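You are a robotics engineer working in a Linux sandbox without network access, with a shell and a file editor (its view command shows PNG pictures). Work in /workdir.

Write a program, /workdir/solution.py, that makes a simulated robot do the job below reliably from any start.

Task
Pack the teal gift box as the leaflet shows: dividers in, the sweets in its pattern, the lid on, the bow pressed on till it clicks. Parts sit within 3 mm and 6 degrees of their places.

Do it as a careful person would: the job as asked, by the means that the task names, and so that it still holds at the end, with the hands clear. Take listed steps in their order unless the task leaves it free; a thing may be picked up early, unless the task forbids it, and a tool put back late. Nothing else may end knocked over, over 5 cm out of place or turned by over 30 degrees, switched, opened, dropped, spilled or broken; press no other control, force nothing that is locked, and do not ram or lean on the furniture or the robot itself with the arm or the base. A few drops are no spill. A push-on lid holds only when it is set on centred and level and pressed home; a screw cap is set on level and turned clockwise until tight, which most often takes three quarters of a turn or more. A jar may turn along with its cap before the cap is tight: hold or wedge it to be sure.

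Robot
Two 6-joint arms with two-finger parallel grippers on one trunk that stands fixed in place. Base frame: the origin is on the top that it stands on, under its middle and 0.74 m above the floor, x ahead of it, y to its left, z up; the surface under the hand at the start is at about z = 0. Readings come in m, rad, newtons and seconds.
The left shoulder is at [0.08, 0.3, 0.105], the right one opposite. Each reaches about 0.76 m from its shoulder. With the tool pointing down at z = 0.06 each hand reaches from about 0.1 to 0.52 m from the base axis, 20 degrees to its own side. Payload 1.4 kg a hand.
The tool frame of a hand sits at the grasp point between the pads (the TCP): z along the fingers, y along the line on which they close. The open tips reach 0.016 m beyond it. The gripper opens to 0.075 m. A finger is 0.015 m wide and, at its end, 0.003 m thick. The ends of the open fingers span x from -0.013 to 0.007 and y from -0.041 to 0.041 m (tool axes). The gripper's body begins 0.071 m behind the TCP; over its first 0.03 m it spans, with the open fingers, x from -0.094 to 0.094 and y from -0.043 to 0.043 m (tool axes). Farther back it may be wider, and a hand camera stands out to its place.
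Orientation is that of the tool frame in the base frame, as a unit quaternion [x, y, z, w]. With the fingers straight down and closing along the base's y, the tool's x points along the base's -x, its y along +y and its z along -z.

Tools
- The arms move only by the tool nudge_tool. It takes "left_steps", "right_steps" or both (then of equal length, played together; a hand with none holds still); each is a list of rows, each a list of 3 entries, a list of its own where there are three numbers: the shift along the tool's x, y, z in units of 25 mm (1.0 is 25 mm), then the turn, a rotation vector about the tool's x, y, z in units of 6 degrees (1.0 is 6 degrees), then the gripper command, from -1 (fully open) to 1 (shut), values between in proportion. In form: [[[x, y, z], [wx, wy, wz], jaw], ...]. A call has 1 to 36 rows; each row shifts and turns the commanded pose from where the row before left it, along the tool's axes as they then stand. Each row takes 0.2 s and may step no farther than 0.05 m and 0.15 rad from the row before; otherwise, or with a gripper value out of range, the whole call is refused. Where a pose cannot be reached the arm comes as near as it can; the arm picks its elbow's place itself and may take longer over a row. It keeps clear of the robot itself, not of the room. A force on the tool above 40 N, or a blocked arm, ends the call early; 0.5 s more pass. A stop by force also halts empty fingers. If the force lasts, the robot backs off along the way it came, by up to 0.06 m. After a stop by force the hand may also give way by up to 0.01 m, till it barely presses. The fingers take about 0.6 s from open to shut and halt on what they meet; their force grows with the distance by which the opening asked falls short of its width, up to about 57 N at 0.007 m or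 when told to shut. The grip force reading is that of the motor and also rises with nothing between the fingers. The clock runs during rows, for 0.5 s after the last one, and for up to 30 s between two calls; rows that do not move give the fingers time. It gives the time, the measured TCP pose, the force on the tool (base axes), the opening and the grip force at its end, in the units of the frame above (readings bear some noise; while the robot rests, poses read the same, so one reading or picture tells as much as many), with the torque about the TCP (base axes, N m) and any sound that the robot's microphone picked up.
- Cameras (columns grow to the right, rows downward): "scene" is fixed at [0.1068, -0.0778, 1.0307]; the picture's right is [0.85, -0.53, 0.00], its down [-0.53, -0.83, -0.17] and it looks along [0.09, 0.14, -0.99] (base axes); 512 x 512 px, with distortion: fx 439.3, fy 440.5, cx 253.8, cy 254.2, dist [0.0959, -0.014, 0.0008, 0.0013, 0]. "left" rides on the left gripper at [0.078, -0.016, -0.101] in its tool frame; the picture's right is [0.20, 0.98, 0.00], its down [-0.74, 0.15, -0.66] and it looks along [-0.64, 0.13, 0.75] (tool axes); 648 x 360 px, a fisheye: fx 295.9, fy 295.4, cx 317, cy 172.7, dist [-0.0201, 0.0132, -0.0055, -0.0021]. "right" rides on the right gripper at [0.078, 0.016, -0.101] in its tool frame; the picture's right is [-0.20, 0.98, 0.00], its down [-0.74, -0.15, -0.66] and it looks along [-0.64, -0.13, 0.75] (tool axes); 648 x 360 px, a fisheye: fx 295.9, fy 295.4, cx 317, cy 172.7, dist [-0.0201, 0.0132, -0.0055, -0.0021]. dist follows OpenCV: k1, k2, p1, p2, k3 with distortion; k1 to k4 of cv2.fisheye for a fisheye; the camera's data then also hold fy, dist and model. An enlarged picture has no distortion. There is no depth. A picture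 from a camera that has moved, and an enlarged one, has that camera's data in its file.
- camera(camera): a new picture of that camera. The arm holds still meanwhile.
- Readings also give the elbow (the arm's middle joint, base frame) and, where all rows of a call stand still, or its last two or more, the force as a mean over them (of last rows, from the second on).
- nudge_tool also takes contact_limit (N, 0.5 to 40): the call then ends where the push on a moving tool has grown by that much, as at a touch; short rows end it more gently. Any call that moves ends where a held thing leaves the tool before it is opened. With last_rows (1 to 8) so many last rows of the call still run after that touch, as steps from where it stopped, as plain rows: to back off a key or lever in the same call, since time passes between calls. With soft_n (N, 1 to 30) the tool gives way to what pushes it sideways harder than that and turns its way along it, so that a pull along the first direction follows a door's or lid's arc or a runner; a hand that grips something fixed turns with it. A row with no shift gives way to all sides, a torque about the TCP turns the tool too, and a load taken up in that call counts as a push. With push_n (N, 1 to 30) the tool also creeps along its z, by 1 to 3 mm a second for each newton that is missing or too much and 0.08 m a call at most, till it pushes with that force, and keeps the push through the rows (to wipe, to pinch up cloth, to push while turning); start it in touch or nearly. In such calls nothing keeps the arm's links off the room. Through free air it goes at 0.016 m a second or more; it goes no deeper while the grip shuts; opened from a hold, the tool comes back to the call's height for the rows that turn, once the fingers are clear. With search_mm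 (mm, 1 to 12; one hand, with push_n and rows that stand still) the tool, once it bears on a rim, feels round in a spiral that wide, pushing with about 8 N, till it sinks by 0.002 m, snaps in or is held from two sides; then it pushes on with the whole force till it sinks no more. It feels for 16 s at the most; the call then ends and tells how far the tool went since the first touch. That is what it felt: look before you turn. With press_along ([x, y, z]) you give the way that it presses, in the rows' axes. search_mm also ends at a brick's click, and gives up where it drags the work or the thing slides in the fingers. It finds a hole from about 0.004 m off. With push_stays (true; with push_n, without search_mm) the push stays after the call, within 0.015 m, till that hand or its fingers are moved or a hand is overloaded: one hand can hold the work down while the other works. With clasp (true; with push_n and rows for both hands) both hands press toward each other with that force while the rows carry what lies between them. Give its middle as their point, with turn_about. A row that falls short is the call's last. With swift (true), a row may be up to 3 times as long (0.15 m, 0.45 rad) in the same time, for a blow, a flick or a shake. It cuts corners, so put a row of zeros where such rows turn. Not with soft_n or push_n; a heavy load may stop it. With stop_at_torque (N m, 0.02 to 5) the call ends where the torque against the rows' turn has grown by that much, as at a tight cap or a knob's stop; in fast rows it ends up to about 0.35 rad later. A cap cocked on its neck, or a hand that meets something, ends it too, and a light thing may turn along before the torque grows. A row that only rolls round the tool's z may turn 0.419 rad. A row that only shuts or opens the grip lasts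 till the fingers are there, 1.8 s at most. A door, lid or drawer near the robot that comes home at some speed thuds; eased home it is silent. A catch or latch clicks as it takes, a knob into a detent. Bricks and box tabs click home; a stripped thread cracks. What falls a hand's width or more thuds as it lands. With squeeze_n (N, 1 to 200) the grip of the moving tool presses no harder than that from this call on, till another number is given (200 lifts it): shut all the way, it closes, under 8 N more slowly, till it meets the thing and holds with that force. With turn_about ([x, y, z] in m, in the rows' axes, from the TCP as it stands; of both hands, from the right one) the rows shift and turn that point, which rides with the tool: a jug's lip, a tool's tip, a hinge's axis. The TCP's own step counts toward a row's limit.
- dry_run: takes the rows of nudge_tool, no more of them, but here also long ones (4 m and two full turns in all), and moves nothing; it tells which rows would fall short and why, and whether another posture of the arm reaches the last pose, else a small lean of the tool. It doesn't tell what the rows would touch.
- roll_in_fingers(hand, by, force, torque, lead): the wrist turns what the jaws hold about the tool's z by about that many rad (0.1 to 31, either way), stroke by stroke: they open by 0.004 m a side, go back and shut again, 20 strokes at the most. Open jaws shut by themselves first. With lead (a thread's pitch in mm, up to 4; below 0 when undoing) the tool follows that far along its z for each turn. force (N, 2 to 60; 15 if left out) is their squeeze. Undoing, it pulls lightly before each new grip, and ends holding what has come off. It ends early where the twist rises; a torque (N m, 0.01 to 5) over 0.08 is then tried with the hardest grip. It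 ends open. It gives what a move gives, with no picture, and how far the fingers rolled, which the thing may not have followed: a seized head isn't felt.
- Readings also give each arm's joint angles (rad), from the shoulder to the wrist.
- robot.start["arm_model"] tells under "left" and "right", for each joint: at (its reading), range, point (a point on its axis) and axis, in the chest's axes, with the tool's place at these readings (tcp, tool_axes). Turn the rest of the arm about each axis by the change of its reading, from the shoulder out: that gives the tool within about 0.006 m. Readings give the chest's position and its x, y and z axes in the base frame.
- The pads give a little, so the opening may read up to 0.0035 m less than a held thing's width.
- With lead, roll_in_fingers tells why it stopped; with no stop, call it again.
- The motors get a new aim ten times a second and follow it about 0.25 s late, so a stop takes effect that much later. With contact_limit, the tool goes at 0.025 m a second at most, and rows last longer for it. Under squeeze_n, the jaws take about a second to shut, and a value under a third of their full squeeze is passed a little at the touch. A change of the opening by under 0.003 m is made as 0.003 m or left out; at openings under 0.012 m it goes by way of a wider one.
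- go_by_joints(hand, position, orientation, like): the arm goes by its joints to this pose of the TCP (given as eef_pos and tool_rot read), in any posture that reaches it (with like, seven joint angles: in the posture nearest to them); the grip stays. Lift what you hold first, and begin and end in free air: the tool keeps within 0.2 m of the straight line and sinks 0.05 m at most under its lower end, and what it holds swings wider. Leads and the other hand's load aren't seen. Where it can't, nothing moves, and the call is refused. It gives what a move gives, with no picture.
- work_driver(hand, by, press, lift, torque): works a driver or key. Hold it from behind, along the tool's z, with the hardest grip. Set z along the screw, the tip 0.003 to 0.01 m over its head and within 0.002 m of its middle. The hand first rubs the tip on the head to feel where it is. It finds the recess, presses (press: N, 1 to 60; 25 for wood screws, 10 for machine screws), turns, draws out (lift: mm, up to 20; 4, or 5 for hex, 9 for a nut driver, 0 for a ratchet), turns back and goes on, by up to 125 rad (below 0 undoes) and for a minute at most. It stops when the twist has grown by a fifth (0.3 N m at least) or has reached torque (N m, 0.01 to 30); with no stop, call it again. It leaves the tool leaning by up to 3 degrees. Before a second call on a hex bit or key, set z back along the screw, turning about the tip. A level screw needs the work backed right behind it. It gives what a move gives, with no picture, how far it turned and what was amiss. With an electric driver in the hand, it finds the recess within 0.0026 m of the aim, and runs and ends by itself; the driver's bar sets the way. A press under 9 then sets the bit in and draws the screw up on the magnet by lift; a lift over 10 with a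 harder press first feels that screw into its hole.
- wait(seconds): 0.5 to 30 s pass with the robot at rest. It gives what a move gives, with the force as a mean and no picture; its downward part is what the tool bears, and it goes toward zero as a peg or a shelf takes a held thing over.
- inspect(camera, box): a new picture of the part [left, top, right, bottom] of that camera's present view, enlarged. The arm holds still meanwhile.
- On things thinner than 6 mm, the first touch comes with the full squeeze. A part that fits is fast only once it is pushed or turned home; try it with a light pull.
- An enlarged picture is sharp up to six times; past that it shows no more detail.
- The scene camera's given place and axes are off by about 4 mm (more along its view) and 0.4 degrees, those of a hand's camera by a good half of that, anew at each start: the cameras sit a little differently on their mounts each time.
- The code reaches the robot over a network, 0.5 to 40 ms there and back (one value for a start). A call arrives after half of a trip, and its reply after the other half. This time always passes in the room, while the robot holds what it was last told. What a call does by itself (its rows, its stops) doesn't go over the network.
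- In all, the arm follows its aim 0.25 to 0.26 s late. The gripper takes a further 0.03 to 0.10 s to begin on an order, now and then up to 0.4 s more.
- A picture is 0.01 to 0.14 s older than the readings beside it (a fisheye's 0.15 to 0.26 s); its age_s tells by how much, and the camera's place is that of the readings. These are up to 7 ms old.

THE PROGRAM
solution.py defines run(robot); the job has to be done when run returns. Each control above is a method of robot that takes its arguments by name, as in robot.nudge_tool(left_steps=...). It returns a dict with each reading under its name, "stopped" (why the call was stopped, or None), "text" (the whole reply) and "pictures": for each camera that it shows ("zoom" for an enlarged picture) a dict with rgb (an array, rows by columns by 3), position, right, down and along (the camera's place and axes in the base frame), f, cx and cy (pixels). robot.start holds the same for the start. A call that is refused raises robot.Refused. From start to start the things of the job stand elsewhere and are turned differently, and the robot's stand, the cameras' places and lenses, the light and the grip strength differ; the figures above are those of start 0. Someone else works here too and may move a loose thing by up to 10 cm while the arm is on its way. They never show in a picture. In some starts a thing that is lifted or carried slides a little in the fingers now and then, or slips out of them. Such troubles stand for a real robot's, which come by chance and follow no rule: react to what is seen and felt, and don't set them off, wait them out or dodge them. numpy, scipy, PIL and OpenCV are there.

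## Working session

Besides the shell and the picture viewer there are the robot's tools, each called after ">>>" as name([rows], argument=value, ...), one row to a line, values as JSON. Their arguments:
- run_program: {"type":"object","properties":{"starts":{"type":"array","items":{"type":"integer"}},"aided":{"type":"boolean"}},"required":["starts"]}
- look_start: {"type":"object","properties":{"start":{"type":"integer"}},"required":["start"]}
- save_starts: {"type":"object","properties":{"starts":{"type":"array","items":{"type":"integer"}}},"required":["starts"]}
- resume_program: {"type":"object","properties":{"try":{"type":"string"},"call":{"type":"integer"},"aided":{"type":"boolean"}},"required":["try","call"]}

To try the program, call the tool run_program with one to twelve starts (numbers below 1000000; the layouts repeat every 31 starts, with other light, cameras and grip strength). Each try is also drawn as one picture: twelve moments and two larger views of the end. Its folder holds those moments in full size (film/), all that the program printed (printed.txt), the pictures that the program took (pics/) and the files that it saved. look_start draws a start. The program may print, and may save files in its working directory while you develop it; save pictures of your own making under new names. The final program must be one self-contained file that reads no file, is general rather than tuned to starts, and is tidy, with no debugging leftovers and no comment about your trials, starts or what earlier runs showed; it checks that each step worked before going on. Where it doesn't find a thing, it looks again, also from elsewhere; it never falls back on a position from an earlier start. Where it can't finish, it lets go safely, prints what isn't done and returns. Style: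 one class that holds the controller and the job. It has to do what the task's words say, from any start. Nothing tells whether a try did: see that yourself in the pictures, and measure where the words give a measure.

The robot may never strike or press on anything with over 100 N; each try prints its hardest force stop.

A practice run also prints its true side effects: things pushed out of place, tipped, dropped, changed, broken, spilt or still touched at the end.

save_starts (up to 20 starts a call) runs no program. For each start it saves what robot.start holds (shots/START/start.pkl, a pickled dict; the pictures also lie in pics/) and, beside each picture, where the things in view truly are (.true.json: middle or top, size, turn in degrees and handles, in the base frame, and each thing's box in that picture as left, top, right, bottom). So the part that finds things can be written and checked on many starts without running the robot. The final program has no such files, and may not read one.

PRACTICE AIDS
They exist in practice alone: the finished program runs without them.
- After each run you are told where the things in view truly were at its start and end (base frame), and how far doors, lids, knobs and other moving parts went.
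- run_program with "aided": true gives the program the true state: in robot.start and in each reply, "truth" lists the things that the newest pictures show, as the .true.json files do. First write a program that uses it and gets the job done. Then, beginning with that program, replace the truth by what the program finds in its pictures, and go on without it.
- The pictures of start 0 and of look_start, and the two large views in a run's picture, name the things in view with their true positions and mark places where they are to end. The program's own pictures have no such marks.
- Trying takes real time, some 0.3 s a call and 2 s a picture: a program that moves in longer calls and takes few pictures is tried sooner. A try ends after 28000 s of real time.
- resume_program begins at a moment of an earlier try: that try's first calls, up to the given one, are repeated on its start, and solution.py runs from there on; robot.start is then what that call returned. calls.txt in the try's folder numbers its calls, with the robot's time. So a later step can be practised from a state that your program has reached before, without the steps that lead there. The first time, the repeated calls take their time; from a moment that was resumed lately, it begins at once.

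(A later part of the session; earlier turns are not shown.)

```bash
cd /workdir && cat src/f_robot.py
```

```text
# ---------------------------------------------------------------- the controller and the job

HANDS = ("left", "right")
FULL_OPENING = 0.075
CELL_OPENING = 35.5
CRAMPED = 8
DEAD_BAND = np.array([6.5, 10.3, 7.5, 7.5, 6.3, 6.3]) * 1e-3
DITHER = np.array([9, 12, -11, 7.5, 5, 9]) * 1e-3
STIFFNESS = np.array([80, 80, 80, 10, 10, 10])
ASIDE = {"left": [(135, 0.26), (0, 0.13)], "right": [(42, 0.12), (-90, 0.12)]}
TOUR = [(0.09, 0.14, -10), (0.18, 0.12, 40), (0.19, 0.14, -20), (0.31, 0.1, 0), (0.32, -0.08, -10), (0.3, -0.08, -110),
        (0.23, -0.21, -115), (0.22, -0.23, -30), (0.19, -0.03, -15), (0.11, -0.15, -25)]
LEAST_SHARE = {"dark": 0.4, "trim": 0.35}
SLOTS = {"left": slice(0, 30), "right": slice(30, 60), "scene": slice(60, 66),
         "box": slice(66, 72), "part": slice(72, 78)}
ARM_ERRORS = np.array([[0.03, 0.02, 0.02, 0.03, 0.03, 0.035],
                       [0.0, 0.03, 0.03, 0.15, 0.15, 0.15],
                       [0.001, 0.001, 0.0015, 0.006, 0.006, 0.0],
                       [0.0012, 0.0012, 0.0012, 0.007, 0.007, 0.005],
                       [0.002, 0.002, 0.002, 0.005, 0.005, 0.005]])
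OFFSET, SAG, BASE, LOCAL, MOUNT = range(5)


class Unfinished(Exception):
    """The job cannot be finished."""


class GiftBoxPacker:
    """Moves the arms, keeps track of where things truly are, and packs the box.

    The arms are not where they read. One Kalman filter therefore estimates each arm's errors
    (joint offsets, sag, its base, a rest that holds near the last look only, its camera's mount)
    together with the scene camera, the box and the part that is being worked on.
    """

    def __init__(self, robot):
        self.robot, self.reading = robot, robot.start
        chest = pose(self.reading["chest position"], np.array(self.reading["chest axes"]).T)
        self.arms = {}
        for hand in HANDS:
            self.arms[hand] = arm = SimpleNamespace(
                chain=make_chain(self.reading["arm_model"][hand], chest), jaw=-1.0, aside=False, shallow=0.0,
                mount=inv(self.read_pose(hand)) @ given_pose(self.reading["pictures"][hand]))
            self.rebase(hand)
            arm.looked_from = arm.aim
        self.posts = np.array([(0, 0)] + [arm.chain["points"][0, :2] for arm in self.arms.values()])
        self.start_filter()
        self.kind, self.holder, self.giver, self.origin, self.clicked = STEPS[0], None, None, None, False
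        self.box_home, self.homes, self.vacant, self.mirages, self.lost, self.upset = None, [], [], [], [], False
        self.share, self.random = 0.0, np.random.default_rng(0)
        self.views, self.looks, self.packed, self.failures, self.faults = [], 0, [], [], []

    # ------------------------------------------------------------ where things are

    def start_filter(self):
        self.state, self.anchors = np.zeros(78), {}
        self.covariance = np.diag(np.r_[np.tile(ARM_ERRORS.ravel(), 2), np.zeros(18)] ** 2)
        self.assume("scene", given_pose(self.robot.start["pictures"]["scene"]), spread((4, 4, 8), 0.4))
        self.assume("box", np.eye(4), spread(1, 1))
        self.assume("part", np.eye(4), spread(1, 1))

    def read_pose(self, hand):
        turn = Rotation.from_quat(self.reading[hand + "_tool_rot"]).as_matrix()
        return pose(self.reading[hand + "_eef_pos"], turn)

    def read_angles(self, hand):
        coarse = np.array(self.reading[hand + "_joint angles"])[JOINTS]
        fine = solve_angles(self.arms[hand].chain, self.read_pose(hand), coarse)
        return coarse if fine is None else fine

    def opening(self, hand):
        return self.reading[hand + "_opening"]

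    def kinship(self, hand, angles):
        """How much of the error that the last look found still holds at these joint angles."""
        return np.exp(-(norm(angles - self.arms[hand].looked_from) / 0.9) ** 2)

    def tool(self, hand, angles=None, state=None):
        """The true pose of the tool at these joint readings (the present ones if left out)."""
        chain = self.arms[hand].chain
        angles = self.read_angles(hand) if angles is None else angles
        errors = (self.state if state is None else state)[SLOTS[hand]].reshape(5, 6)
        T, points, axes = forward(chain, angles)
        lever = -np.cross(axes, apply(T, (-0.03, 0, -0.08)) - points)[:, 2]
        T = forward(chain, angles + errors[OFFSET] + errors[SAG] * lever)[0]
        foot = pose(chain["points"][0])
        return moved(stepped(foot, errors[BASE]) @ inv(foot) @ T, errors[LOCAL] * self.kinship(hand, angles))

    def mount(self, hand, state=None):
        return stepped(self.arms[hand].mount, (self.state if state is None else state)[SLOTS[hand]][24:])

    def estimate(self, slot, state=None):
        """The pose of the scene camera, the box or the part; a held part's is in its tool's frame."""
        return stepped(self.anchors[slot], (self.state if state is None else state)[SLOTS[slot]])

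    def camera(self, name, angles=None, state=None):
        if name == "scene":
            return self.estimate("scene", state)
        return self.tool(name, angles, state) @ self.mount(name, state)

    def assume(self, slot, T, covariance):
        """Starts the estimate of a pose anew."""
        index = SLOTS[slot]
        self.anchors[slot], self.state[index] = T, 0
        self.covariance[index], self.covariance[:, index] = 0, 0
        self.covariance[index, index] = covariance

    def doubt(self, slot, covariance):
        self.covariance[SLOTS[slot], SLOTS[slot]] += covariance

    def angles_for(self, hand, goal):
        """Joint readings at which the tool is truly at the goal, or None if that is out of reach."""
        chain = self.arms[hand].chain
        angles = solve_angles(chain, goal)
        for _ in range(3):
            if joint_room(chain, angles) < -0.15:
                return None
            aim = forward(chain, angles)[0] @ inv(self.tool(hand, angles)) @ goal
            angles = solve_angles(chain, aim, angles)
        return angles if joint_room(chain, angles) > 0.025 else None

    # ------------------------------------------------------------ looking

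    def picture(self, name, box=None):
        reply = self.robot.camera(camera=name) if box is None else self.robot.inspect(camera=name, box=box)
        picture = dict(reply["pictures"][name if box is None else "zoom"])
        picture["cx"], picture["cy"] = picture["cx"] - 0.5, picture["cy"] - 0.5
        if name in HANDS:
            self.carry_errors_over(name)
        picture["camera"] = self.camera(name)
        return picture

    def enlarged(self, name, point, radius):
        """An enlarged picture of what lies within this radius of a point in the base frame."""
        lens = self.robot.start["pictures"][name]
        size = np.array(lens["rgb"].shape[1::-1])
        local = apply(inv(self.camera(name)), point)
        half = int(np.clip(lens["f"] * radius / norm(local), size[0] / 12, size[1] / 2))
        middle = np.clip(project(lens, local), half, size - half).astype(int)
        return self.picture(name, np.r_[middle - half, middle + half].tolist())

    def carry_errors_over(self, hand):
        """Lets the local part of an arm's error fade with the way gone since its last look."""
        angles = self.read_angles(hand)
        if np.array_equal(angles, self.arms[hand].looked_from):
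            return
        kept = self.kinship(hand, angles)
        index = slice(SLOTS[hand].start + 18, SLOTS[hand].start + 24)
        self.state[index] *= kept
        self.covariance[index] *= kept
        self.covariance[:, index] *= kept
        self.covariance[index, index] += (1 - kept ** 2) * np.diag(ARM_ERRORS[LOCAL] ** 2) + spread(0.6, 0.15)
        self.arms[hand].looked_from = angles

    def arm_shapes(self, hand):
        """Rough solids round an arm and its hand, in the base frame."""
        T, joints, _ = forward(self.arms[hand].chain, self.read_angles(hand))
        cube = np.array(list(itertools.product((-0.038, 0.038), repeat=3)))
        return ([solid(np.r_[a + cube, b + cube]) for a, b in zip(joints, joints[1:])]
                + placed(T, finger_shapes(self.opening(hand), 10) + PALM + CAMERA_HOUSING))

    def blockers(self, name):
        """What of the robot hides a camera's view, in that camera's frame."""
        if name == "scene":
            return placed(inv(self.camera(name)), POLE + self.arm_shapes("left") + self.arm_shapes("right"))
        return placed(inv(self.mount(name)), finger_shapes(self.opening(name), 1.5) + PALM)

    def forecast(self, seen):
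        """The pose seen(state), its slopes along the state, and its covariance."""
        guess = seen(self.state)
        slopes = np.column_stack([step_of(inv(guess) @ seen(self.state + 1e-5 * e))
                                  for e in np.eye(len(self.state))]) / 1e-5
        return guess, slopes, slopes @ self.covariance @ slopes.T + spread(0.01, 0.005)

    def measure(self, seen, pictures, solids, colour, blockers, slot=None, slack=None):
        """Fits solids whose pose in the camera is seen(state), and takes a good fit into the filter.

        The thing in the slot may have been displaced within slack; that is believed if it fits clearly better.
        """
        (guess, slopes, prior), least = self.forecast(seen), LEAST_SHARE.get(colour, 0.45)
        if colour == "trim":
            solids = plain_lines(solids, inv(guess)[:3, 3])
        fit = fit_outline(pictures, solids, colour, guess, 2 * prior, blockers)
        if slack is not None and fit.share < 0.9:
            wider = prior + slopes[:, SLOTS[slot]] @ slack @ slopes[:, SLOTS[slot]].T
            other = fit_outline(pictures, solids, colour, guess, 2 * wider, blockers)
            if other.share > max(fit.share, least) + 0.1:
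                self.note("displaced", slot=slot, share=fit.share)  #dev
                self.doubt(slot, slack)
                fit, prior = other, wider
        self.note("fit", fit=vars(fit), guess=guess, prior=prior, colour=colour, pictures=pictures, solids=solids, blockers=blockers)  #dev
        self.share = fit.share
        if fit.share < least or fit.count < 15:
            return False
        noise = np.linalg.inv(fit.information + 1e-6 * np.linalg.inv(prior))
        innovation = step_of(inv(guess) @ fit.pose)
        innovation += noise @ np.linalg.solve(2 * prior, innovation)
        weights = np.linalg.inv(prior + noise + spread(0.15, 0.1))
        if innovation @ weights @ innovation > 60:
            self.note("surprise", value=innovation @ weights @ innovation)  #dev
            return False
        target = stepped(guess, prior @ weights @ innovation)
        for _ in range(2):
            miss = step_of(inv(seen(self.state)) @ target)
            self.state += self.covariance @ slopes.T @ np.linalg.solve(prior, miss)
        self.covariance -= self.covariance @ slopes.T @ weights @ slopes @ self.covariance
        return True

    def in_camera(self, name, slot, angles=None, state=None):
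        """The pose of the box or the part in a camera's frame."""
        if slot == "part" and self.holder == name:
            return inv(self.mount(name, state)) @ self.estimate(slot, state)
        return inv(self.camera(name, angles, state)) @ self.estimate(slot, state)

    def sight(self, name, pictures, slot, solids, colour, in_box=(), slack=None):
        """Measures the box or the part in pictures that this camera has just taken.

        Solids that stand in the box, given in its frame, are known to hide what is behind them,
        and to leave no edge where a divider is seen against them.
        """
        angles = self.read_angles(name) if name in HANDS else None
        blockers = self.blockers(name) + placed(self.in_camera(name, "box"), in_box)
        if slot == "box" and self.holder == name:
            blockers += placed(self.in_camera(name, "part"), self.kind.shape)
        if slot == "part" and self.kind.slender:
            blockers += veils(placed(self.in_camera(name, "box"), self.contents()))
        return self.measure(lambda state: self.in_camera(name, slot, angles, state),
                            pictures, solids, colour, blockers, slot, slack)

    def sight_fingers(self, hand, picture):
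        """Finds how the camera sits on its hand from the outline of the fingers."""
        return self.measure(lambda state: inv(self.mount(hand, state)), [picture],
                            finger_shapes(self.opening(hand)), "dark",
                            placed(inv(self.mount(hand)), PALM))

    # ------------------------------------------------------------ moving

    def rebase(self, hand):
        """Takes the present reading for the commanded pose."""
        arm = self.arms[hand]
        arm.aim = self.read_angles(hand)
        arm.command = forward(arm.chain, arm.aim)[0]

    def play(self, paths, **options):
        """Plays joint paths, given by hand, as rows; tells whether they ran to their end."""
        rows = {hand: self.rows_for(hand, path) for hand, path in paths.items()}
        count = max(len(steps) for steps in rows.values())
        for hand, steps in rows.items():
            steps += [[[0, 0, 0], [0, 0, 0], self.arms[hand].jaw]] * (count - len(steps))
        for first in range(0, count, 36):
            self.reading = self.robot.nudge_tool(
                **{hand + "_steps": steps[first:first + 36] for hand, steps in rows.items()}, **options)
            self.clicked |= any(sound in self.reading["text"] for sound in ("snap", "click"))
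            if self.reading["stopped"] or "out of reach" in self.reading["text"]:
                self.note("stopped", why=self.reading["stopped"], text=[l for l in self.reading["text"].split("\n") if ": [" not in l and len(l) > 30])  #dev
                for hand in paths:
                    self.rebase(hand)
                return False
        return True

    def rows_for(self, hand, path):
        arm, rows = self.arms[hand], []
        for angles in np.clip(path, arm.chain["range"][:, 0] + 0.01, arm.chain["range"][:, 1] - 0.01):
            step = gap(forward(arm.chain, angles)[0], arm.command)
            parts = int(max(norm(step[:3]) / 0.04, norm(step[3:]) / 0.125, np.abs(angles - arm.aim).max() / 0.25)) + 1
            for between in np.linspace(arm.aim, angles, parts + 1)[1:]:
                T = forward(arm.chain, between)[0]
                step = step_of(inv(arm.command) @ T)
                rows.append([(step[:3] / 0.025).tolist(), (step[3:] / (6 * DEG)).tolist(), arm.jaw])
                arm.command = T
            arm.aim = angles
        return rows

    def sweep(self, hand, start, end, pace):
        """A joint path that swings the tool about the arm's foot and keeps what it holds level."""
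        chain = self.arms[hand].chain
        A, B = forward(chain, start)[0], forward(chain, end)[0]
        foot, swing = chain["points"][0], (end[0] - start[0]) * chain["axes"][0, 2]
        turn = swing + (end[5] - start[5]) * chain["axes"][5, 2]
        turn += wrap(yaw_of(B @ inv(A)) - turn)
        tip = rotvec(inv(A) @ pose(turn=-turn * UP) @ B)
        reach = apply(pose(turn=-swing * UP), B[:3, 3] - foot) + foot - A[:3, 3]
        length = norm(reach) + abs(swing) * norm(B[:2, 3] - foot[:2])
        count = int(max(length / pace, (abs(turn) + norm(tip)) / 0.09)) + 2
        path = [start]
        for share in 0.5 - 0.5 * np.cos(np.linspace(0, np.pi, count + 1)[1:]):
            position = apply(pose(foot, share * swing * UP), A[:3, 3] + share * reach - foot)
            goal = pose(position, (pose(turn=share * turn * UP) @ A @ pose(turn=share * tip))[:3, :3])
            angles = solve_angles(chain, goal, path[-1])
            path.append(angles if joint_room(chain, angles) > 0.02 else start + share * (end - start))
        return path[1:-1] + [end]

    def line(self, hand, start, end, pace):
        """A straight path, commanded ahead by each joint's friction so that it stays straight."""
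        chain = self.arms[hand].chain
        A, B = forward(chain, start)[0], forward(chain, end)[0]
        step = gap(B, A)
        path, last = [], start
        for share in np.linspace(0, 1, int(norm(step[:3]) / pace) + 2)[1:]:
            angles = solve_angles(chain, moved(A, share * step), last)
            last = start + share * (end - start) if angles is None else angles
            path.append(last + np.clip(2 * (last - start), -DEAD_BAND, DEAD_BAND))
        return path + path[-1:]

    def overhead(self, hand, T, height):
        """Joint angles for this pose lifted to a height, drawn toward the arm's foot if need be."""
        inward = unit(np.r_[self.arms[hand].chain["points"][0, :2] - T[:2, 3], 0])
        for pull in np.arange(0, 0.2, 0.01):
            angles = self.angles_for(hand, moved(T, UP * max(0, height - T[2, 3]) + pull * inward))
            if angles is not None:
                return angles
        return self.arms[hand].aim

    def folded(self, hand, swing, radius):
        """The pose of a tool at this radius from its arm's foot, swung outward by so many degrees."""
        foot = self.arms[hand].chain["points"][0]
        yaw = np.sign(foot[1]) * swing * DEG
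        return pointing_down((foot[0] + radius * np.cos(yaw), foot[1] + radius * np.sin(yaw), 0.11), yaw)

    def route(self, hand, goal, aside=False):
        """The joint path to a goal, by way of a clear height unless it is close by.

        An arm swings aside and back folded in, which keeps it within the table's bounds.
        """
        arm, end = self.arms[hand], self.angles_for(hand, goal)
        if end is None:
            return None
        here = self.tool(hand, arm.aim)
        step = gap(goal, here)
        stops = [arm.aim, end]
        if norm(step[:2]) > 0.05 or norm(step[3:]) > 0.3:
            between = [here, self.folded(hand, 20, 0.13), goal] if aside != arm.aside else [here, goal]
            stops[1:1] = [self.overhead(hand, T, self.kind.travel * MM) for T in between]
        arm.aside = aside
        return [angles for a, b in zip(stops, stops[1:]) if np.abs(a - b).max() > 1e-3
                for angles in self.sweep(hand, a, b, 0.024)] + [end]

    def go(self, hand, goal):
        """Moves to a goal and shakes the joints, ever less, so that they rest free of friction."""
        self.park(*set(HANDS) - {hand, self.giver})
        path = None if goal is None else self.route(hand, goal)
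        if path is None:
            return False
        end = path.pop()
        shakes = [end + DITHER * size * (-1) ** k for k, size in enumerate(np.linspace(2.1, 0.7, 7))]
        self.play({hand: path + shakes + [end] * 3})
        self.rebase(hand)
        return norm(gap(goal, self.tool(hand))[:3]) < 0.01

    def glide(self, hand, goal):
        """Moves in a straight line, as out of a tight place."""
        end = self.angles_for(hand, goal)
        return end is not None and self.play({hand: self.line(hand, self.arms[hand].aim, end, 0.006) + [end]})

    def lower(self, hand, goal, pace):
        """Glides down to a goal, creeps on while friction holds the arm back, and eases off; gives how high it ends."""
        arm, end = self.arms[hand], self.angles_for(hand, goal)
        if end is not None and self.play({hand: self.line(hand, arm.aim, end, pace)}):
            for _ in range(3):
                self.note("creep", miss=gap(goal, self.tool(hand))[:3] * 1e3)  #dev
                if not 0.7 * MM < gap(self.tool(hand), goal)[2] < 7 * MM:
                    break
                self.play({hand: [arm.aim + 0.7 * (end - self.read_angles(hand))] * 2})
            self.play({hand: [self.read_angles(hand)]})
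        return gap(self.tool(hand), goal)[2]

    def set_jaw(self, hand, opening):
        self.arms[hand].jaw = float(np.clip(1 - 2 * opening / FULL_OPENING, -1, 1))

    def grip(self, hand, opening, **options):
        self.set_jaw(hand, opening)
        self.play({hand: [self.arms[hand].aim] * 2}, **options)

    def facing(self, hand, point):
        """The yaw from the arm's foot toward a point."""
        way = point[:2] - self.arms[hand].chain["points"][0, :2]
        return np.arctan2(way[1], way[0])

    def press(self, hand, force):
        """Pushes down with the fingertips and eases off; each joint is commanded as far ahead as it will yield."""
        rest = self.arms[hand].aim
        T, points, axes = forward(self.arms[hand].chain, rest)
        ahead = -force * jacobian(T @ pose((0, 0, FINGER_TIP)), points, axes)[2] / STIFFNESS
        if self.play({hand: [rest + share * ahead for share in (0.2, 0.4, 0.6, 0.8, 1, 1)]}):
            self.note("pushing", F=self.reading[hand + "_force"], drift=gap(self.read_pose(hand), T) * np.r_[[1e3] * 3, [57.3] * 3])  #dev
            self.play({hand: [rest + share * ahead for share in (0.7, 0.4, 0.1, 0)]})

    def park(self, *hands, stance=0):
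        """Takes these arms clear of the work: an empty one aside, a laden one back over its source."""
        paths = {}
        for hand in hands:
            laden = hand == self.holder
            goal = raised(self.tool(hand, self.origin), 0.05) if laden else self.folded(hand, *ASIDE[hand][stance])
            if norm(gap(goal, self.tool(hand))[:3]) > 0.025:
                paths[hand] = self.route(hand, goal, not laden) or [self.arms[hand].aim]
        if paths:
            self.play(paths)
```

```bash
cd /workdir && cat src/e_find.py; cat e17.py; cat lg.sh
```

```text
# ---------------------------------------------------------------- finding things anywhere on the table

TABLE = (np.array([0.0, -0.62]), np.array([0.66, 0.76]))
HAND_SIGHT = 0.36


def top_view(pictures, height, cell=MM, steep=0.4):
    """Pictures laid flat on a level plane, the sharpest on top: rows run along y, columns along x.

    What is seen at an angle whose sine is less than steep is left out.
    """
    xs, ys = (np.arange(low, high, cell) for low, high in zip(*TABLE))
    points = np.stack(np.broadcast_arrays(xs[None], ys[:, None], height), -1)
    rgb, sharpness = np.zeros(points.shape, np.uint8), np.zeros(points.shape[:2])
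    for picture in pictures:
        local = apply(inv(picture["camera"]), points[::4, ::4])
        pixels, depth = (cv2.resize(a, None, fx=4, fy=4)[2:len(ys) + 2, 2:len(xs) + 2]
                         for a in (np.pad(b, ((0, 1), (0, 1), (0, 0)), "edge").astype(np.float32)
                                   for b in (project(picture, local), local)))
        sharp = picture["f"] / norm(depth) ** 2 * in_view(picture, pixels, 2) * (depth[..., 2] > 0.3 * norm(depth))
        sharp *= cv2.remap(picture["hidden"], pixels, None, cv2.INTER_NEAREST) == 0
        sharp *= norm(depth) < (HAND_SIGHT if picture.get("model") == "fisheye" else picture["camera"][2, 3] / steep)
        better = sharp > sharpness
        rgb[better] = cv2.remap(picture["rgb"], pixels, None, cv2.INTER_LINEAR)[better]
        sharpness[better] = sharp[better]
    seen = sharpness > 0
    rgb[~seen] = np.median(rgb[seen], axis=0) if seen.any() else 0
    return {"rgb": rgb, "seen": seen, "points": points + np.r_[cell / 2, cell / 2, 0], "cell": cell}


def stencil(view, yaw, half_length, half_width, size):
    """A square mask that shows a rectangle of this size in mm, turned by yaw."""
    steps = np.arange(-size, size + 1) * view["cell"] / MM
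    x, y = np.meshgrid(steps, steps)
    along, across = x * np.cos(yaw) + y * np.sin(yaw), y * np.cos(yaw) - x * np.sin(yaw)
    inside = np.minimum(half_length - np.abs(along), half_width - np.abs(across))
    return np.clip(inside * MM / view["cell"] + 0.5, 0, 1).astype(np.float32)


def patches(view, mask, close, trim, least):
    """The patches of a mask that lie wholly in view, each with its middle, size in mm and yaw.

    Gaps up to twice close are filled first, and then strands up to twice trim are dropped.
    """
    mask = mask.astype(np.uint8)
    for operation, radius in ((cv2.MORPH_CLOSE, close), (cv2.MORPH_OPEN, trim)):
        disc = cv2.getStructuringElement(cv2.MORPH_ELLIPSE, (2 * radius + 1,) * 2)
        mask = cv2.morphologyEx(mask, operation, disc)
    labels, _ = ndimage.label(mask)
    fringe = ndimage.binary_dilation(~view["seen"], iterations=3, border_value=1)
    found = []
    for label, window in enumerate(ndimage.find_objects(labels), 1):
        inside = labels[window] == label
        if inside.sum() >= least and not fringe[window][inside].any():
            points = view["points"][window][inside][:, :2]
            middle, sizes, angle = cv2.minAreaRect((points / MM).astype(np.float32))
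            found.append(SimpleNamespace(
                middle=np.array(middle) * MM, length=max(sizes), width=min(sizes), area=inside.sum(),
                yaw=(angle + 90 * (sizes[1] > sizes[0])) * DEG))
    return found


def round_patches(view, mask, close, trim, low, high):
    """Middles of the patches that a round thing makes, also seen at a slant; the roundest first."""
    found = [p for p in patches(view, mask, close, trim, 0.5 * low ** 2)
             if low < p.width < high and p.length < 2.6 * p.width and p.area > 0.65 * p.length * p.width]
    return [p.middle for p in sorted(found, key=lambda p: p.length / p.width)]


def depth_in(mask):
    """How many cells it is from each cell of a mask to the mask's edge."""
    return cv2.distanceTransform(mask.astype(np.uint8), cv2.DIST_L2, 5)


def find_box(pictures):
    """The pose at which the box's rim best suits the teal in the pictures, at its foot and at its top."""
    views = [top_view(pictures, height, 3 * MM, 0.1) for height in (0.002, 0.026)]
    low, high = ((tint(view, "veiled teal") > 0).astype(np.float32) for view in views)
    best = (0.55, [])
    for yaw in np.arange(0, np.pi, 3 * DEG):
        inner, outer, around = (stencil(views[0], yaw, 99 + k, 75.5 + k, 50) for k in (-10, 0, 12))
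        rim, ring = (cv2.filter2D(teal, -1, mask / mask.sum(), borderType=cv2.BORDER_CONSTANT)
                     for teal, mask in (((low + high) / 2, outer - inner), (low * high, around - outer)))
        spot = np.unravel_index((rim - ring).argmax(), rim.shape)
        if rim[spot] - ring[spot] > best[0]:
            best = (rim[spot] - ring[spot], [flat(*views[0]["points"][spot][:2], yaw)])
    find_box.score = best[0]  #dev
    return {"box": best[1]}


def find_dividers(pictures):
    view = top_view(pictures, 0.019)
    streaks = patches(view, tint(view, "gold") > 0, 3, 0, 300)
    return {kind: [flat(*p.middle, p.yaw, 0.008) for p in streaks
                   if -10 < p.length - length < 28 and p.width < 34 and p.area > 2.4 * p.length]
            for kind, length in (("long", 184), ("short", 137))}


def find_fallen_dividers(pictures):
    """The broad gold strip that best suits each length of divider; it may cross others or be partly hidden."""
    view, found = top_view(pictures, 0.019, 2 * MM), {}
    worth = (view["seen"] * np.where(tint(view, "gold") > 0, 1, -1)).astype(np.float32)
    for name, half in (("long", 92), ("short", 68)):
        best = (0.75, [])
        for yaw in np.arange(0, np.pi, 3 * DEG):
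            strip, inner, outer = (stencil(view, yaw, half + a, b, 56) for a, b in ((0, 6), (4, 12), (16, 18)))
            score = cv2.filter2D(worth, -1, strip / strip.sum() - 0.4 * (outer - inner) / (outer - inner).sum())
            spot = np.unravel_index(score.argmax(), score.shape)
            if score[spot] > best[0]:
                best = (score[spot], [flat(*view["points"][spot][:2], yaw, 0.008)])
        found[name] = best[1]
    return found


def find_lid(pictures):
    """The lid is clear, so it is found by its gold stud."""
    view = top_view(pictures, 0.041)
    return {"lid": [flat(*xy) for xy in round_patches(view, tint(view, "gold") > 0, 3, 1, 10, 25)]}


def find_bow(pictures):
    view = top_view(pictures, 0.012)
    return {"bow": [flat(*xy) for xy in round_patches(view, tint(view, "red") > 0, 4, 5, 38, 60)]}


def find_sweets(pictures):
    """Sweets are round patches that are dark brown, pink or speckled."""
    view = top_view(pictures, 0.018)
    red, green, blue = np.moveaxis(cv2.GaussianBlur(view["rgb"].astype(np.float32), (0, 0), 1.5), 2, 0)
    other = (tint(view, "teal") > 0) | (tint(view, "gold") > 0)
    pink = ((red - green) / (red + green + 12) > 0.17) & (blue > np.maximum(0.92 * green, 0.36 * red))
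    pink &= red > 0.7 * np.median(red)
    dark = (green < 0.42 * np.median(green)) & (red > green) & (red < 2.2 * green) & ~pink
    shade = np.log(view["rgb"].sum(2, dtype=np.float32) + 30)
    grain = cv2.medianBlur(np.abs(shade - cv2.medianBlur(shade, 5)), 5)
    speckled = (grain > max(0.012, 2.5 * np.median(np.r_[0, grain[view["seen"]]]))) & ~dark & ~pink & ~other
    speckled &= green > 0.6 * np.median(green)
    around = cv2.medianBlur(view["rgb"], 71)
    dark &= (green < 0.6 * around[..., 1]) | (around[..., 1] > 1.2 * around[..., 0])
    broad = depth_in((green < 0.65 * np.median(green)) & (red > green)) > 25
    dark &= depth_in(~broad) > 40
    find_sweets.view = dict(view, masks=[dark, speckled, pink])  #dev
    return {kind: [flat(*xy, 0, 0.004) for xy in round_patches(view, mask, 2, 7, 21, 40)]
            for kind, mask in (("chocolate", dark), ("coconut", speckled), ("pink", pink))}


def flavour_at(picture, middle):
    """The flavour of the sweet whose ball has this middle in the camera's frame."""
    spots = np.stack(np.meshgrid(*[np.linspace(-7, 7, 15) * MM] * 2, 0), -1) + middle
    red, green, blue = np.median(sample(tint(picture, "rgb"), project(picture, spots)).reshape(-1, 3), axis=0)
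    light = np.percentile(picture["rgb"][..., 1], 75)
    flavour_at.last = (red, green, blue, light)  #dev
    if red < 1.42 * green and red > 0.42 * light:
        return "coconut"
    return "chocolate" if blue < 0.85 * green or red < 0.35 * light else "pink"


def cell_is_filled(picture, cell, blockers):
    """Whether the cell at this pose in the camera's frame shows other colours than the box's; None if it is hidden."""
    spots = apply(cell, np.stack(np.meshgrid(*[np.linspace(-8, 8, 9) * MM] * 2, 0.017), -1).reshape(-1, 3))
    pixels = project(picture, spots)
    shown = in_view(picture, pixels, 2) & (first_hit(blockers, np.zeros(3), unit(spots)) > norm(spots))
    if shown.mean() < 0.6:
        return None
    teal, gold = (sample(tint(picture, colour), pixels[shown]) for colour in ("teal", "gold"))
    cell_is_filled.last = np.mean((teal < -0.12) & (gold < -0.02))  #dev
    return np.mean((teal < -0.12) & (gold < -0.02)) > 0.4


def grain_mismatch(picture, T, blockers):
    """The share of a sweet at this pose that looks smooth where it should be sprinkled, or the other way round."""
    ways = unit(np.stack(np.meshgrid(*[np.linspace(-17, 17, 35) * MM] * 2, 0), -1).reshape(-1, 3) + apply(T, UP * BALL))
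    reach = first_hit(placed(T, SWEET), np.zeros(3), ways)
    shown = reach < first_hit(blockers, np.zeros(3), ways)
    if shown.sum() < 100:
        return 1.0
    grain = sample(tint(picture, "sprinkled"), project(picture, ways[shown]))
    cup = apply(inv(T), ways[shown] * reach[shown, None])[:, 2] < 0.0105
    return np.mean(cup != (grain < min(0.018, 0.4 * np.percentile(grain, 80))))


# ---------------------------------------------------------------- the leaflet's steps

def part_kind(name, finder, places, **traits):
    """How a kind of part is found, seen, held and set down. Lengths among the traits are in mm.

    marks: solids that a hand's camera fits, with their colour and whether they need a close-up;
    turns: how many turned poses are alike where it is taken and where it is put; holds: the x and yaw
    at which the fingers may take it; tips: their height on it; width: what a sound grip reads;
    opening, parting: of the fingers before and after; entry: the straight way down to its place;
    radius: what a turn's error acts on; leeway: how far from its place it may seem, sideways and upward;
    perch: how far beside the box a fallen part may still rest on it, and how high it then lies.
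    """
    usual = {"holds": [(0, 0)], "squeeze": 200, "radius": 0, "presses": (), "travel": 95, "yaw_step": None,
             "slender": False, "leeway": (2.4, 3), "found_within": spread((5, 5, 0.5), 0.1),
             "strays_within": spread((0, 0, 3), 0), "perch": (0, 0), "lands_within": spread(1.5, (0.3, 1, 1))}
    return SimpleNamespace(name=name, finder=finder, places=places, shape=traits["marks"][0][0], **{**usual, **traits})


def divider_kind(name, half, offsets, places):
    """A kind of divider, which also tells how one is held by its edges when it has fallen flat."""
    kind = part_kind(name, find_dividers, places, marks=[(DIVIDERS[name], "gold", False)], slender=True, turns=(2, 2),
                     holds=[(x, 0) for x in offsets], tips=7, width=(0.9, 6), opening=24, parting=16, top=18, entry=27,
                     radius=half, leeway=(5, 5), found_within=spread((7, 5, 0.4), (0.3, 0.3, 2)),
                     held_within=spread((1, 0.1, 0.6), (0.2, 0.4, 0.15)), slides_within=spread((6, 0.3, 5), (0.5, 6, 0.5)))
    kind.fallen = SimpleNamespace(**{**vars(kind), "width": (13, 20), "opening": 28, "squeeze": 12, "top": 30, "radius": 30,
                                     "found_within": spread(5, (1, 2, 2)), "held_within": spread((1, 1, 0.3), (3, 0.5, 3))})
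    return kind


def sweet_kind(flavour):
    cells = [cell for cell, letter in zip(CELLS, "".join(PATTERN)) if FLAVOURS[letter] == flavour]
    return part_kind(flavour, find_sweets, cells, marks=[(SWEET, "rough", True)], turns=(24, 24), tips=16,
                     width=(25, 28.3), opening=46, parting=33.5, squeeze=3, top=29.5, entry=26, leeway=(2.2, 3),
                     lands_within=spread((2, 2, 0.3), 0.1), held_within=spread((1, 0.3, 1), 0.2),
                     slides_within=spread((2.5, 0.3, 1.5), 0.2), strays_within=spread((2, 2, 6), 0), perch=(0, 6))


STEPS = [
    divider_kind("long", 92, (-35, 35, 72), [flat(0, side * PITCH / 2, 0, FLOOR) for side in (-1, 1)]),
    divider_kind("short", 68, (-9, 37), [flat(k * PITCH, 0, np.pi / 2, FLOOR) for k in (0, -1, 1)]),
    sweet_kind("chocolate"), sweet_kind("coconut"), sweet_kind("pink"),
    part_kind("lid", find_lid, [flat(0, 0, 0, FLANGE)], marks=[(STUD, "gold", True), (LID_LINES, "trim", False)],
              turns=(2, 2), holds=[(0, yaw) for yaw in range(15, 180, 30)], yaw_step=5, tips=41, width=(13, 22),
              opening=40, parting=34, top=54, entry=33, radius=100, presses=(12,), travel=115,
              held_within=spread(1, 1), slides_within=spread(4, 4), strays_within=spread((6, 6, 12), (6, 6, 0)),
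              perch=(100, 17)),
    part_kind("bow", find_bow, [flat(0, 0, 0, FLANGE + LID_TOP)], marks=[(BOW, "red", True)],
              turns=(2, 2), holds=[(0, yaw) for yaw in range(0, 180, 15)], yaw_step=15, tips=4, width=(36, 50),
              opening=64, parting=60, top=30, entry=34, presses=(18, 24, 30, 35), travel=105,
              held_within=spread((1, 0.7, 1), 1.5), slides_within=spread((4, 2, 4), 6),
              strays_within=spread((5, 5, 4), (2, 2, 0)), perch=(0, 42))]


def experiment(p):
    """dividers only; NDROP of them are let go on their way"""
    rnd=np.random.default_rng(int(p.robot.start['left_eef_pos'][0]*1e5));put=p.put;count=[0];which=set(rnd.choice(6,NDROP,replace=False))
    def truth():
        tr=p.robot.camera(camera='scene').get('truth',[])
        return [(np.array(t['centre'])*1e3,t['yaw'],t['tilt']) for t in tr if p.kind.name in t['name'] and (t['tilt']>3 or t['centre'][2]>.019)]
    def dropping(hand,place):
        count[0]+=1
        if count[0]-1 in which:
            goal=p.easiest(hand,p.estimate('box')@place,p.kind.turns[1],inv(p.estimate('part')))[1]@inv(p.estimate('part'))
            p.park(*set(HANDS)-{hand})
            path=p.route(hand,raised(goal,.04));k=max(4,int(len(path)*rnd.uniform(*SPAN)))
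            rows=p.rows_for(hand,path[:k]);p.set_jaw(hand,p.opening(hand)+.008)
            for r in rows[-3:]: r[2]=p.arms[hand].jaw
            for a in range(0,len(rows),36): p.reading=p.robot.nudge_tool(**{hand+'_steps':rows[a:a+36]},squeeze_n=200)
            p.rebase(hand);p.grip(hand,0,squeeze_n=200);c=p.tool(hand)[:3,3]
            p.note('dropped',at=c*1e3,inbox=apply(inv(p.estimate('box')),c)*1e3,t=truth())
            return False
        return put(hand,place)
    p.put=dropping
    del STEPS[2:]
    fetch=p.fetch;n=[0]
    def counted(*a):
        n[0]+=1
        if n[0]>MOST: raise Unfinished('enough')
        return fetch(*a)
    p.fetch=counted
    p.pack()
NDROP=2;SPAN=(.2,.8);MOST=10
#!/bin/bash
# lg.sh run from to : compact log
awk -v a=${2:-0} -v b=${3:-99999} '$1>=a && $1<=b' runs/$1/log.txt | sed -E 's/ sd \[.*//; s/[0-9]+_(zoom|left|right) //; s/ +/ /g; s/\[ /[/g; s/ \]/]/g' | grep -vE "${4:-NOTHING}" | cut -c1-${W:-200}
```

```bash
cd /workdir && W=170 ./lg.sh 036_start201 0 9999 'fit|search|settle|creep' | awk 'NR>8' | head -90; cat t76.py
```

```text
127 t327 lie upright=0.806 best=0.896
130 t340 lie upright=0.639 best=0.809
133 t347 edge cost=0.068 x=0.0 source=[203.9 422.8 24.6] [-80.4 -75.7 50.1]
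137 t357 down miss=[-0.8 0.8 0.3] part=[204.7 423.4 23.2] [-80.1 -75.8 49.6] F=[-1.9, -1.0, -0.2]
138 t359 grip opening=17.7 F=8.5 held=[-0.4 -0. -0.3] [0. -0. 0.]
149 t389 near ok=True miss=[-3.7 -2. -2.2 -0.3 0.2 0.2]
151 t392 grip opening=2.0 F=54.1 held=[-2. 0. 0.6] [0. -0.5 0.]
165 t441 near ok=True miss=[0.2 -1.1 0.3 0. -0. -0.3]
167 t444 grip opening=2.0 F=54.2 held=[0.7 0. -0.6] [0. -0. 0.]
180 t468 held held=[-34.7 -0. 21.9] [0. -180. -0.5] opening=2.0
185 t474 down miss=[-0.7 -0.4 -1.5] F=[2.0, -2.3, 1.9]
190 t484 check miss=[0.1 0.6 1.8] tilt=0.669 est [0.1 24.1 6.8] true [0.6 24. 14.]
199 t494 plan kind=long hand=left cost=0.381 grasp=[35. 0. 22.8] [0. 180. 0.] source=[150.8 425.1 8.] [0. 0. 102.6] index=[0. -23.5]
206 t516 down miss=[-0.6 -2.1 0.3] part=[150.1 427.2 8.1] [0.3 0.1 102.5] F=[-0.2, 2.9, -0.5]
207 t518 grip opening=2.0 F=54.5 held=[1.8 0. -0.2] [0. 0.2 0.]
218 t541 held held=[37. 0. 22.2] [0.1 -180. -0.2] opening=2.0
223 t547 down miss=[-0.2 -0.4 -0.9] F=[0.4, -0.5, -0.7]
228 t556 check miss=[0.6 -0.3 -0.] tilt=0.895 est [0.6 -23.8 5.] true [0.4 -23. 14.]
228 t556 plan kind=short hand=left cost=0.168 grasp=[-9. 0. 22.8] [0. 180. 0.] source=[253.1 448.2 8.] [0. 0. 102.5] index=[0. 0.]
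234 t574 down miss=[-0.2 -1.4 -0.7] part=[253.3 448.3 8.1] [0.1 0.1 102.4] F=[-1.3, -0.6, -0.9]
235 t575 grip opening=2.0 F=54.3 held=[1.4 0. 0.7] [0. -0. 0.]
246 t594 held held=[-7.6 -0.1 23.6] [-0.1 180. 0.3] opening=2.0
251 t600 down miss=[0.5 -0.3 -1.8] F=[0.8, -0.4, 0.3]
256 t610 check miss=[0.5 -0.7 2.8] tilt=0.123 est [0.7 0.5 7.8] true [0. 0. 14.]
256 t610 plan kind=short hand=left cost=0.178 grasp=[-9. 0. 22.8] [0. 180. 0.] source=[218.9 440.2 8.] [0. 0. 102.7] index=[-47. 0.]
263 t630 down miss=[1.7 -1.8 -0.1] part=[219.2 440.9 8.1] [0.2 0.1 102.3] F=[-0.3, -2.8, -1.7]
264 t631 grip opening=2.0 F=54.1 held=[2.2 0. 0.] [0. 0. 0.]
275 t650 held held=[-7. -0. 22.7] [0.1 -180. -0.3] opening=2.0
280 t656 down miss=[0.2 1.3 -2.2] F=[1.6, 0.3, -0.2]
285 t665 check miss=[0.3 -1. 2.5] tilt=0.101 est [-46. 0.3 7.5] true [-47. 0.2 14.]
285 t665 plan kind=short hand=left cost=0.153 grasp=[-9. 0. 22.8] [0. 180. 0.] source=[287.2 455.7 8.] [0. 0. 102.5] index=[47. 0.]
295 t689 down miss=[1. 0.3 -0.2] part=[287.5 454.5 8.1] [0.1 0.1 102.2] F=[1.4, -0.3, -1.1]
296 t690 grip opening=2.0 F=54.2 held=[-0.9 0. -0.1] [0. 0. 0.]
300 t699 dropped at=[262.7 243.5 94.8] inbox=[58.2 -0.5 95.] t=[(array([290., 270., 27.]), -156.0, 93)]
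302 t702 failed 
362 t844 plan kind=short hand=left cost=0.086 grasp=[-9. 0. 22.8] [0. 180. 0.] source=[301. 273. 8.] [0. 0. 24.] index=[47. 0.]
367 t891 lie upright=0.458 best=0.854
370 t902 lie upright=0.711 best=0.918
373 t914 lie upright=0.762 best=0.886
376 t921 edge cost=0.055 x=0.0 source=[292.5 275.6 26.5] [87.4 17.2 19.6]
385 t937 down miss=[-0. 0.5 -1.9] part=[292.7 274.4 28.1] [87.1 18.2 19.2] F=[0.5, -0.5, 1.5]
386 t938 grip opening=0.0 F=40.5 held=[-0.6 -0. 2.1] [0. 0.2 -0.]
388 t942 failed 
448 t1089 plan kind=short hand=left cost=0.297 grasp=[37. 0. 22.8] [0. 180. 0.] source=[303. 265. 8.] [0. 0. 24.] index=[47. 0.]
453 t1136 lie upright=0.476 best=0.848
455 t1145 lie upright=0.679 best=0.908
458 t1158 lie upright=0.744 best=0.881
461 t1165 edge cost=0.246 x=-36.0 source=[294. 268.9 26.7] [87.8 16.8 19.4]
467 t1178 down miss=[0.5 0.4 0.] part=[293.2 267.7 29.5] [87.7 17.4 19.3] F=[2.2, 0.3, -0.8]
468 t1180 grip opening=0.0 F=0.0 held=[-0.7 0. -0.1] [0. 0.3 0.]
470 t1183 failed 
532 t1331 plan kind=short hand=left cost=4.558 grasp=[37.2 0. 23.1] [0. 170. 0.] source=[303. 265. 8.] [0. 0. 24.] index=[47. 0.]
537 t1377 lie upright=0.466 best=0.863
539 t1386 lie upright=0.667 best=0.906
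542 t1398 lie upright=0.741 best=0.897
545 t1405 edge cost=6.246 x=-36.0 source=[294.2 269.5 26.5] [87.6 16.9 19.6]
551 t1418 down miss=[-2.1 0.1 0.5] part=[293.2 268.1 29.4] [87.5 17.3 19.5] F=[-0.7, -0.7, 0.7]
552 t1419 grip opening=0.0 F=27.0 held=[1.7 0. -0.5] [-0. 0.2 -0.]
554 t1422 failed 
616 t1571 plan kind=short hand=left cost=8.794 grasp=[34.7 0. 22.9] [0. 161. 0.] source=[303. 267. 8.] [0. 0. 24.] index=[47. 0.]
621 t1618 lie upright=0.479 best=0.827
624 t1628 lie upright=0.686 best=0.919
627 t1640 lie upright=0.746 best=0.886
630 t1647 edge cost=12.056 x=0.0 source=[293.5 270.2 26.8] [87.9 16.6 19.6]
637 t1659 down miss=[-0.7 -0.1 -2.1] part=[293.9 269.7 27.9] [87.5 17.8 18.8] F=[1.0, 0.2, 0.2]
638 t1660 grip opening=0.0 F=41.8 held=[0.1 -0. 2.5] [-0. 0.2 -0.]
640 t1664 failed 
exec(open('off.py').read())
for run in sys.argv[1:]:
    calls,notes,_=load(run);on=False
    for i,(n,tag,k) in enumerate(notes):
        if tag=='edge': on=True;cr=[]
        if on and tag=='creep': cr.append('%.1f/F%.0f'%(k['miss'][2],calls[n][2]['left_force'][2]))
        if on and tag=='down': d=k;nd=n
        if on and tag=='grip':
            on=False;T=d['part'];c=apply(T,UP*.009)
            tr=[t for m in range(nd,nd-8,-1) for t in calls[m][2].get('truth',[]) if 'divider' in t['name'] and norm(np.array(t['centre'])-c)<.02]
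            tr2=[t for m in range(n+1,n+12) for t in calls[m][2].get('truth',[]) if 'divider' in t['name'] and t['tilt']>20]
            print(run[-3:],n,cr,'miss %.1f'%d['miss'][2],'est',c*1e3,'tilt %.0f pitch %.0f'%(tilt_of(T)/DEG,np.arcsin(T[2,0])/DEG),'true',tr and (np.array(tr[0]['centre'])*1e3,tr[0]['tilt']),'open %.1f'%k['opening'],'then',tr2 and (np.array(tr2[0]['centre'])*1e3,tr2[0]['tilt']))
```

```bash
cd /workdir && cat src/d_parts.py; sed -n 1,80p src/a_geom.py; cat off.py
```

```text
# ---------------------------------------------------------------- the parts and the hand

def slab(*levels):
    """A solid through level rectangles, each given as half length, half width and height in mm."""
    return solid([(i * a * MM, j * b * MM, z * MM) for a, b, z in levels for i in (-1, 1) for j in (-1, 1)])


def lathe(levels, sides=20):
    """A round solid through level circles, each given as radius and height in mm."""
    turns = np.arange(sides) * 2 * np.pi / sides
    return solid([(r * MM * np.cos(a), r * MM * np.sin(a), z * MM) for r, z in levels for a in turns])


def upright(profile, thickness):
    """A plate that stands on the x axis, from the corners (x, z) of its face in mm."""
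    return solid([(x * MM, side * thickness / 2 * MM, z * MM) for x, z in profile for side in (-1, 1)])


def divider_shape(half, notches, notched_up):
    """A divider, with its origin in the middle of its lower edge."""
    cuts = [-half] + [x + side * 1.9 for x in notches for side in (-1, 1)] + [half]
    pieces = [[(-half + 1.2, 0), (half - 1.2, 0), (half, 1.2), (half, 9), (-half, 9), (-half, 1.2)]]
    for a, b in zip(cuts[::2], cuts[1::2]):
        bevels = [(1.2, 16.8) if abs(x) == half else (1.7, 15.0) for x in (a, b)]
        pieces.append([(a, 8), (b, 8), (b, bevels[1][1]), (b - bevels[1][0], 18),
                       (a + bevels[0][0], 18), (a, bevels[0][1])])
    return [upright([(x, z if notched_up else 18 - z) for x, z in piece], 3.0) for piece in pieces]


def loop_ring(count, width, profile):
    """Ribbon loops in a ring, from the corners (radius, height) of a loop's side view in mm."""
    return [placed(flat(0, 0, 2 * np.pi * k / count), [upright(profile, width)])[0] for k in range(count)]


def wire_frame(half_length, half_width, height):
    """The four thin lines of a level rectangle, given in mm."""
    return [placed(flat(x * MM, y * MM), [slab((a, b, height - 0.15), (a, b, height + 0.15))])[0] for side in (-1, 1)
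            for x, y, a, b in ((side * half_length, 0, 0.15, half_width), (0, side * half_width, half_length, 0.15))]


def finger_shapes(opening, margin=0.0):
    """Both fingers in the tool frame, grown by a margin in mm."""
    levels = [(15.8 + margin, -5.5, 0.0, 2.85), (-12, -25, 0.25, 7.55), (-38, -47, 2.3, 18.4)]
    if margin:
        levels.append((-50, -57, 3.2, 23.0))
    return [solid([(x * MM, side * (opening / 2 + y * MM), z * MM) for z, back, inner, outer in pair
                   for x in (6.3 + margin, back - margin) for y in (inner - margin, outer + margin)])
            for pair in zip(levels, levels[1:]) for side in (-1, 1)]


PALM = placed(pose((-0.023, 0, 0)), [slab((37, 90, -42), (37, 90, -70)), slab((37, 50, -70), (37, 50, -200))])
BOX = [slab((101, 77.5, 0), (101.5, 78, 0.5), (101.5, 78, 4), (101, 77.5, 4.5)),
       slab((96.5, 73.1, 1), (96.5, 73.1, 23.6), (95, 71.55, 26))]
DIVIDERS = {"long": divider_shape(92.0, (-47, 0, 47), True), "short": divider_shape(68.5, (-23.5, 23.5), False)}
SWEET = [lathe([(14.7 * np.cos(a), 14.9 + 14.5 * np.sin(a)) for a in np.radians([-20, 0, 18, 36, 54, 70, 85])]),
         lathe([(12.35, 0.0), (16.7, 12.0)])]
STUD = [lathe([(9, 38.1), (9, 52), (7.55, 54.2)], 12)]
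LID_LINES = wire_frame(100.2, 76.85, 37.3) + wire_frame(100.15, 76.65, 2.0)
BOW = (loop_ring(8, 10.0, [(4, 3.7), (19.1, 7), (20.2, 7.2), (21.4, 8.2), (22.2, 9.8), (22.5, 11.5), (22.1, 13),
                           (21.3, 13.8), (20.1, 13.7)])
       + loop_ring(6, 8.5, [(3, 13.4), (16.3, 22.7), (16.9, 23.6), (16.8, 25.2), (16.2, 27.2), (15.1, 29),
                            (13.9, 30.2), (12.9, 30.3), (12.3, 29.4)])
       + [lathe([(12.2, 0), (14.5, 1.7), (9, 13)])])
CAMERA_HOUSING = placed(pose((0.07, 0, 0)), [slab((25, 35, -87), (25, 35, -130))])
HAND_CORNERS = MM * np.array([(10, 66, -42), (10, -66, -42), (-50, 60, -42), (-50, 0, -42), (-50, -60, -42), (97, -16, -87)])
BOX_WALLS = [placed(flat(x * MM, y * MM), [slab((a, b, 0), (a, b, 26))])[0]
             for x, y, a, b in ((94.5, 0, 2, 73), (-94.5, 0, 2, 73), (0, 71, 96.5, 2), (0, -71, 96.5, 2))]
POLE = [slab((50, 50, 0), (50, 50, 90))]
FINGER_TIP = 0.0158
BALL = 0.0149
FLOOR = 0.005
FLANGE = 0.0045
LID_TOP = 0.038
PITCH = 0.047
CELLS = [flat((column - 1.5) * PITCH, (1 - row) * PITCH, 0, FLOOR) for row in range(3) for column in range(4)]
PATTERN = ["CKPC", "KPPK", "CPKC"]
FLAVOURS = {"C": "chocolate", "K": "coconut", "P": "pink"}
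"""Packs the gift box: dividers, sweets, lid and bow, guided by the hand cameras."""
import itertools
from types import SimpleNamespace

import cv2
import numpy as np
from scipy import ndimage, optimize
from scipy.spatial import ConvexHull
from scipy.spatial.transform import Rotation

MM = 0.001
DEG = np.pi / 180
UP = np.array([0.0, 0.0, 1.0])


# ---------------------------------------------------------------- poses

def pose(position=(0, 0, 0), turn=(0, 0, 0)):
    """A 4x4 pose from a position and a rotation vector or matrix."""
    T = np.eye(4)
    turn = np.array(turn, float)
    T[:3, :3] = turn if turn.ndim == 2 else cv2.Rodrigues(turn)[0]
    T[:3, 3] = position
    return T


def inv(T):
    return pose(-T[:3, :3].T @ T[:3, 3], T[:3, :3].T)


def apply(T, points):
    return np.asarray(points) @ T[:3, :3].T + T[:3, 3]


def rotvec(R):
    return Rotation.from_matrix(R[:3, :3]).as_rotvec()


def gap(A, B):
    """Shift and turn that lead from pose B to pose A, in their common frame."""
    return np.r_[A[:3, 3] - B[:3, 3], rotvec(A[:3, :3] @ B[:3, :3].T)]


def moved(T, step):
    """The pose T shifted and turned about its own origin, along the outer frame's axes."""
    step = np.r_[step, np.zeros(6 - len(step))]
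    return pose(T[:3, 3] + step[:3], pose(turn=step[3:])[:3, :3] @ T[:3, :3])


def raised(T, height):
    return moved(T, UP * height)


def flat(x, y, yaw=0.0, z=0.0):
    return pose((x, y, z), UP * yaw)


def yaw_of(T):
    return np.arctan2(T[1, 0], T[0, 0])


def tilt_of(T):
    return np.arccos(np.clip(T[2, 2], -1, 1))


def heading_of(T):
    """The yaw toward which the z axis of a pose leans."""
    return np.arctan2(T[1, 2], T[0, 2])


def turned_about(T, point, turn):
    return pose(point, turn) @ pose(-point) @ T


def wrap(angle, period=2 * np.pi):
    return (angle + period / 2) % period - period / 2


def norm(v):
    return np.linalg.norm(v, axis=-1)
import pickle,cv2,sys,json,glob,numpy as np
from mont import *
exec(open('/workdir/solution.py').read())
class Fake:
    replay=1
    class Refused(Exception): pass
    def __init__(s,start): s.start=start
def packer(i): return GiftBoxPacker(Rec(Fake(pickle.load(open(f'/workdir/shots/{i}/start.pkl','rb')))))
def load(run): return pickle.load(open(f'/workdir/runs/{run}/log.pkl','rb'))
def picfile(run,calls,id):
    ids=['%03d_%s'%(i,c) for i,x in enumerate(calls) for c in sorted(x[2]['pictures'])]
    fs=sorted(glob.glob(f'/workdir/runs/{run}/pics/*.png'),key=lambda f:(int(f.split('/')[-1].split('_')[0]),f))
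    assert len(fs)==len(ids),(len(fs),len(ids))
    return fs[ids.index(id)]
def pic(run,calls,id,shift=True):
    n,c=id.split('_');p=dict(calls[int(n)][2]['pictures'][c]);p['rgb']=cv2.imread(picfile(run,calls,id))[...,::-1].copy()
    if shift: p['cx']-=.5;p['cy']-=.5
    return p
def overlay(p,T,solids,blockers=(),im=None,col=(0,255,0),s=1):
    if im is None: im=cv2.resize(bright(p['rgb'][...,::-1]),None,fx=s,fy=s,interpolation=cv2.INTER_CUBIC)
    P,N=outline(p,T,solids,blockers)
    for u in project(p,apply(T,P)): cv2.circle(im,tuple(np.round(((u+.5)*s-.5)*16).astype(int).tolist()),14,col,-1,cv2.LINE_AA,4)
    return im
def showfits(run,ns,name='a',cols=3,size=640,which=-1):
    calls,notes,_=load(run);ims={}
    for n,tag,k in notes:
        if tag=='fit' and n in ns:
            id=k['pictures'][which];p=pic(run,calls,id);S=[solid(c) for c in k['solids']];B=[solid(c) for c in k['blockers']]
            im=overlay(p,k['guess'],S,B,ims.get(id),(255,80,0));ims[id]=overlay(p,k['fit']['pose'],S,B,im)
    for id,im in ims.items(): cv2.putText(im,id,(5,20),0,.7,(255,255,255),2)
    mont(list(ims.values()),name,cols,size)
def showpics(run,ns,name='a',cols=3,size=640):
    ims=[];calls=load(run)[0]
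    for n in ns:
        for c in calls[n][2]['pictures']:
            im=bright(cv2.imread(picfile(run,calls,'%03d_%s'%(n,c))));cv2.putText(im,str(n),(5,20),0,.7,(255,255,255),2);ims.append(im)
    mont(ims,name,cols,size)
def jpic(run,id):
    p=json.load(open(f'/workdir/runs/{run}/pics/{id}.json'));p['rgb']=cv2.imread(f'/workdir/runs/{run}/pics/{id}.png')[...,::-1].copy();p['cx']-=.5;p['cy']-=.5;return p
def getfit(run,n,colour=None,i=-1):
    calls,notes,_=load(run);k=[k for m,tag,k in notes if m==n and tag=='fit' and colour in(None,k['colour'])][i]
    return k,[pic(run,calls,id) for id in k['pictures']],[solid(c) for c in k['solids']],[solid(c) for c in k['blockers']]
def zoomfit(run,n,colour=None,s=3,i=-1,T=None,S=None):
    k,P,S0,B=getfit(run,n,colour,i);p=P[-1];T=k['fit']['pose'] if T is None else T;S=S or S0
    im=overlay(p,T,S,B,s=s);u=project(p,apply(T,outline(p,T,S,B)[0]))
    if not len(u): return im
    c=(u.min(0)+u.max(0))/2;h=max(np.ptp(u,axis=0).max()/2+15,40)
    return cv2.getRectSubPix(im,(int(2*h*s),)*2,tuple((c*s).tolist()))
```

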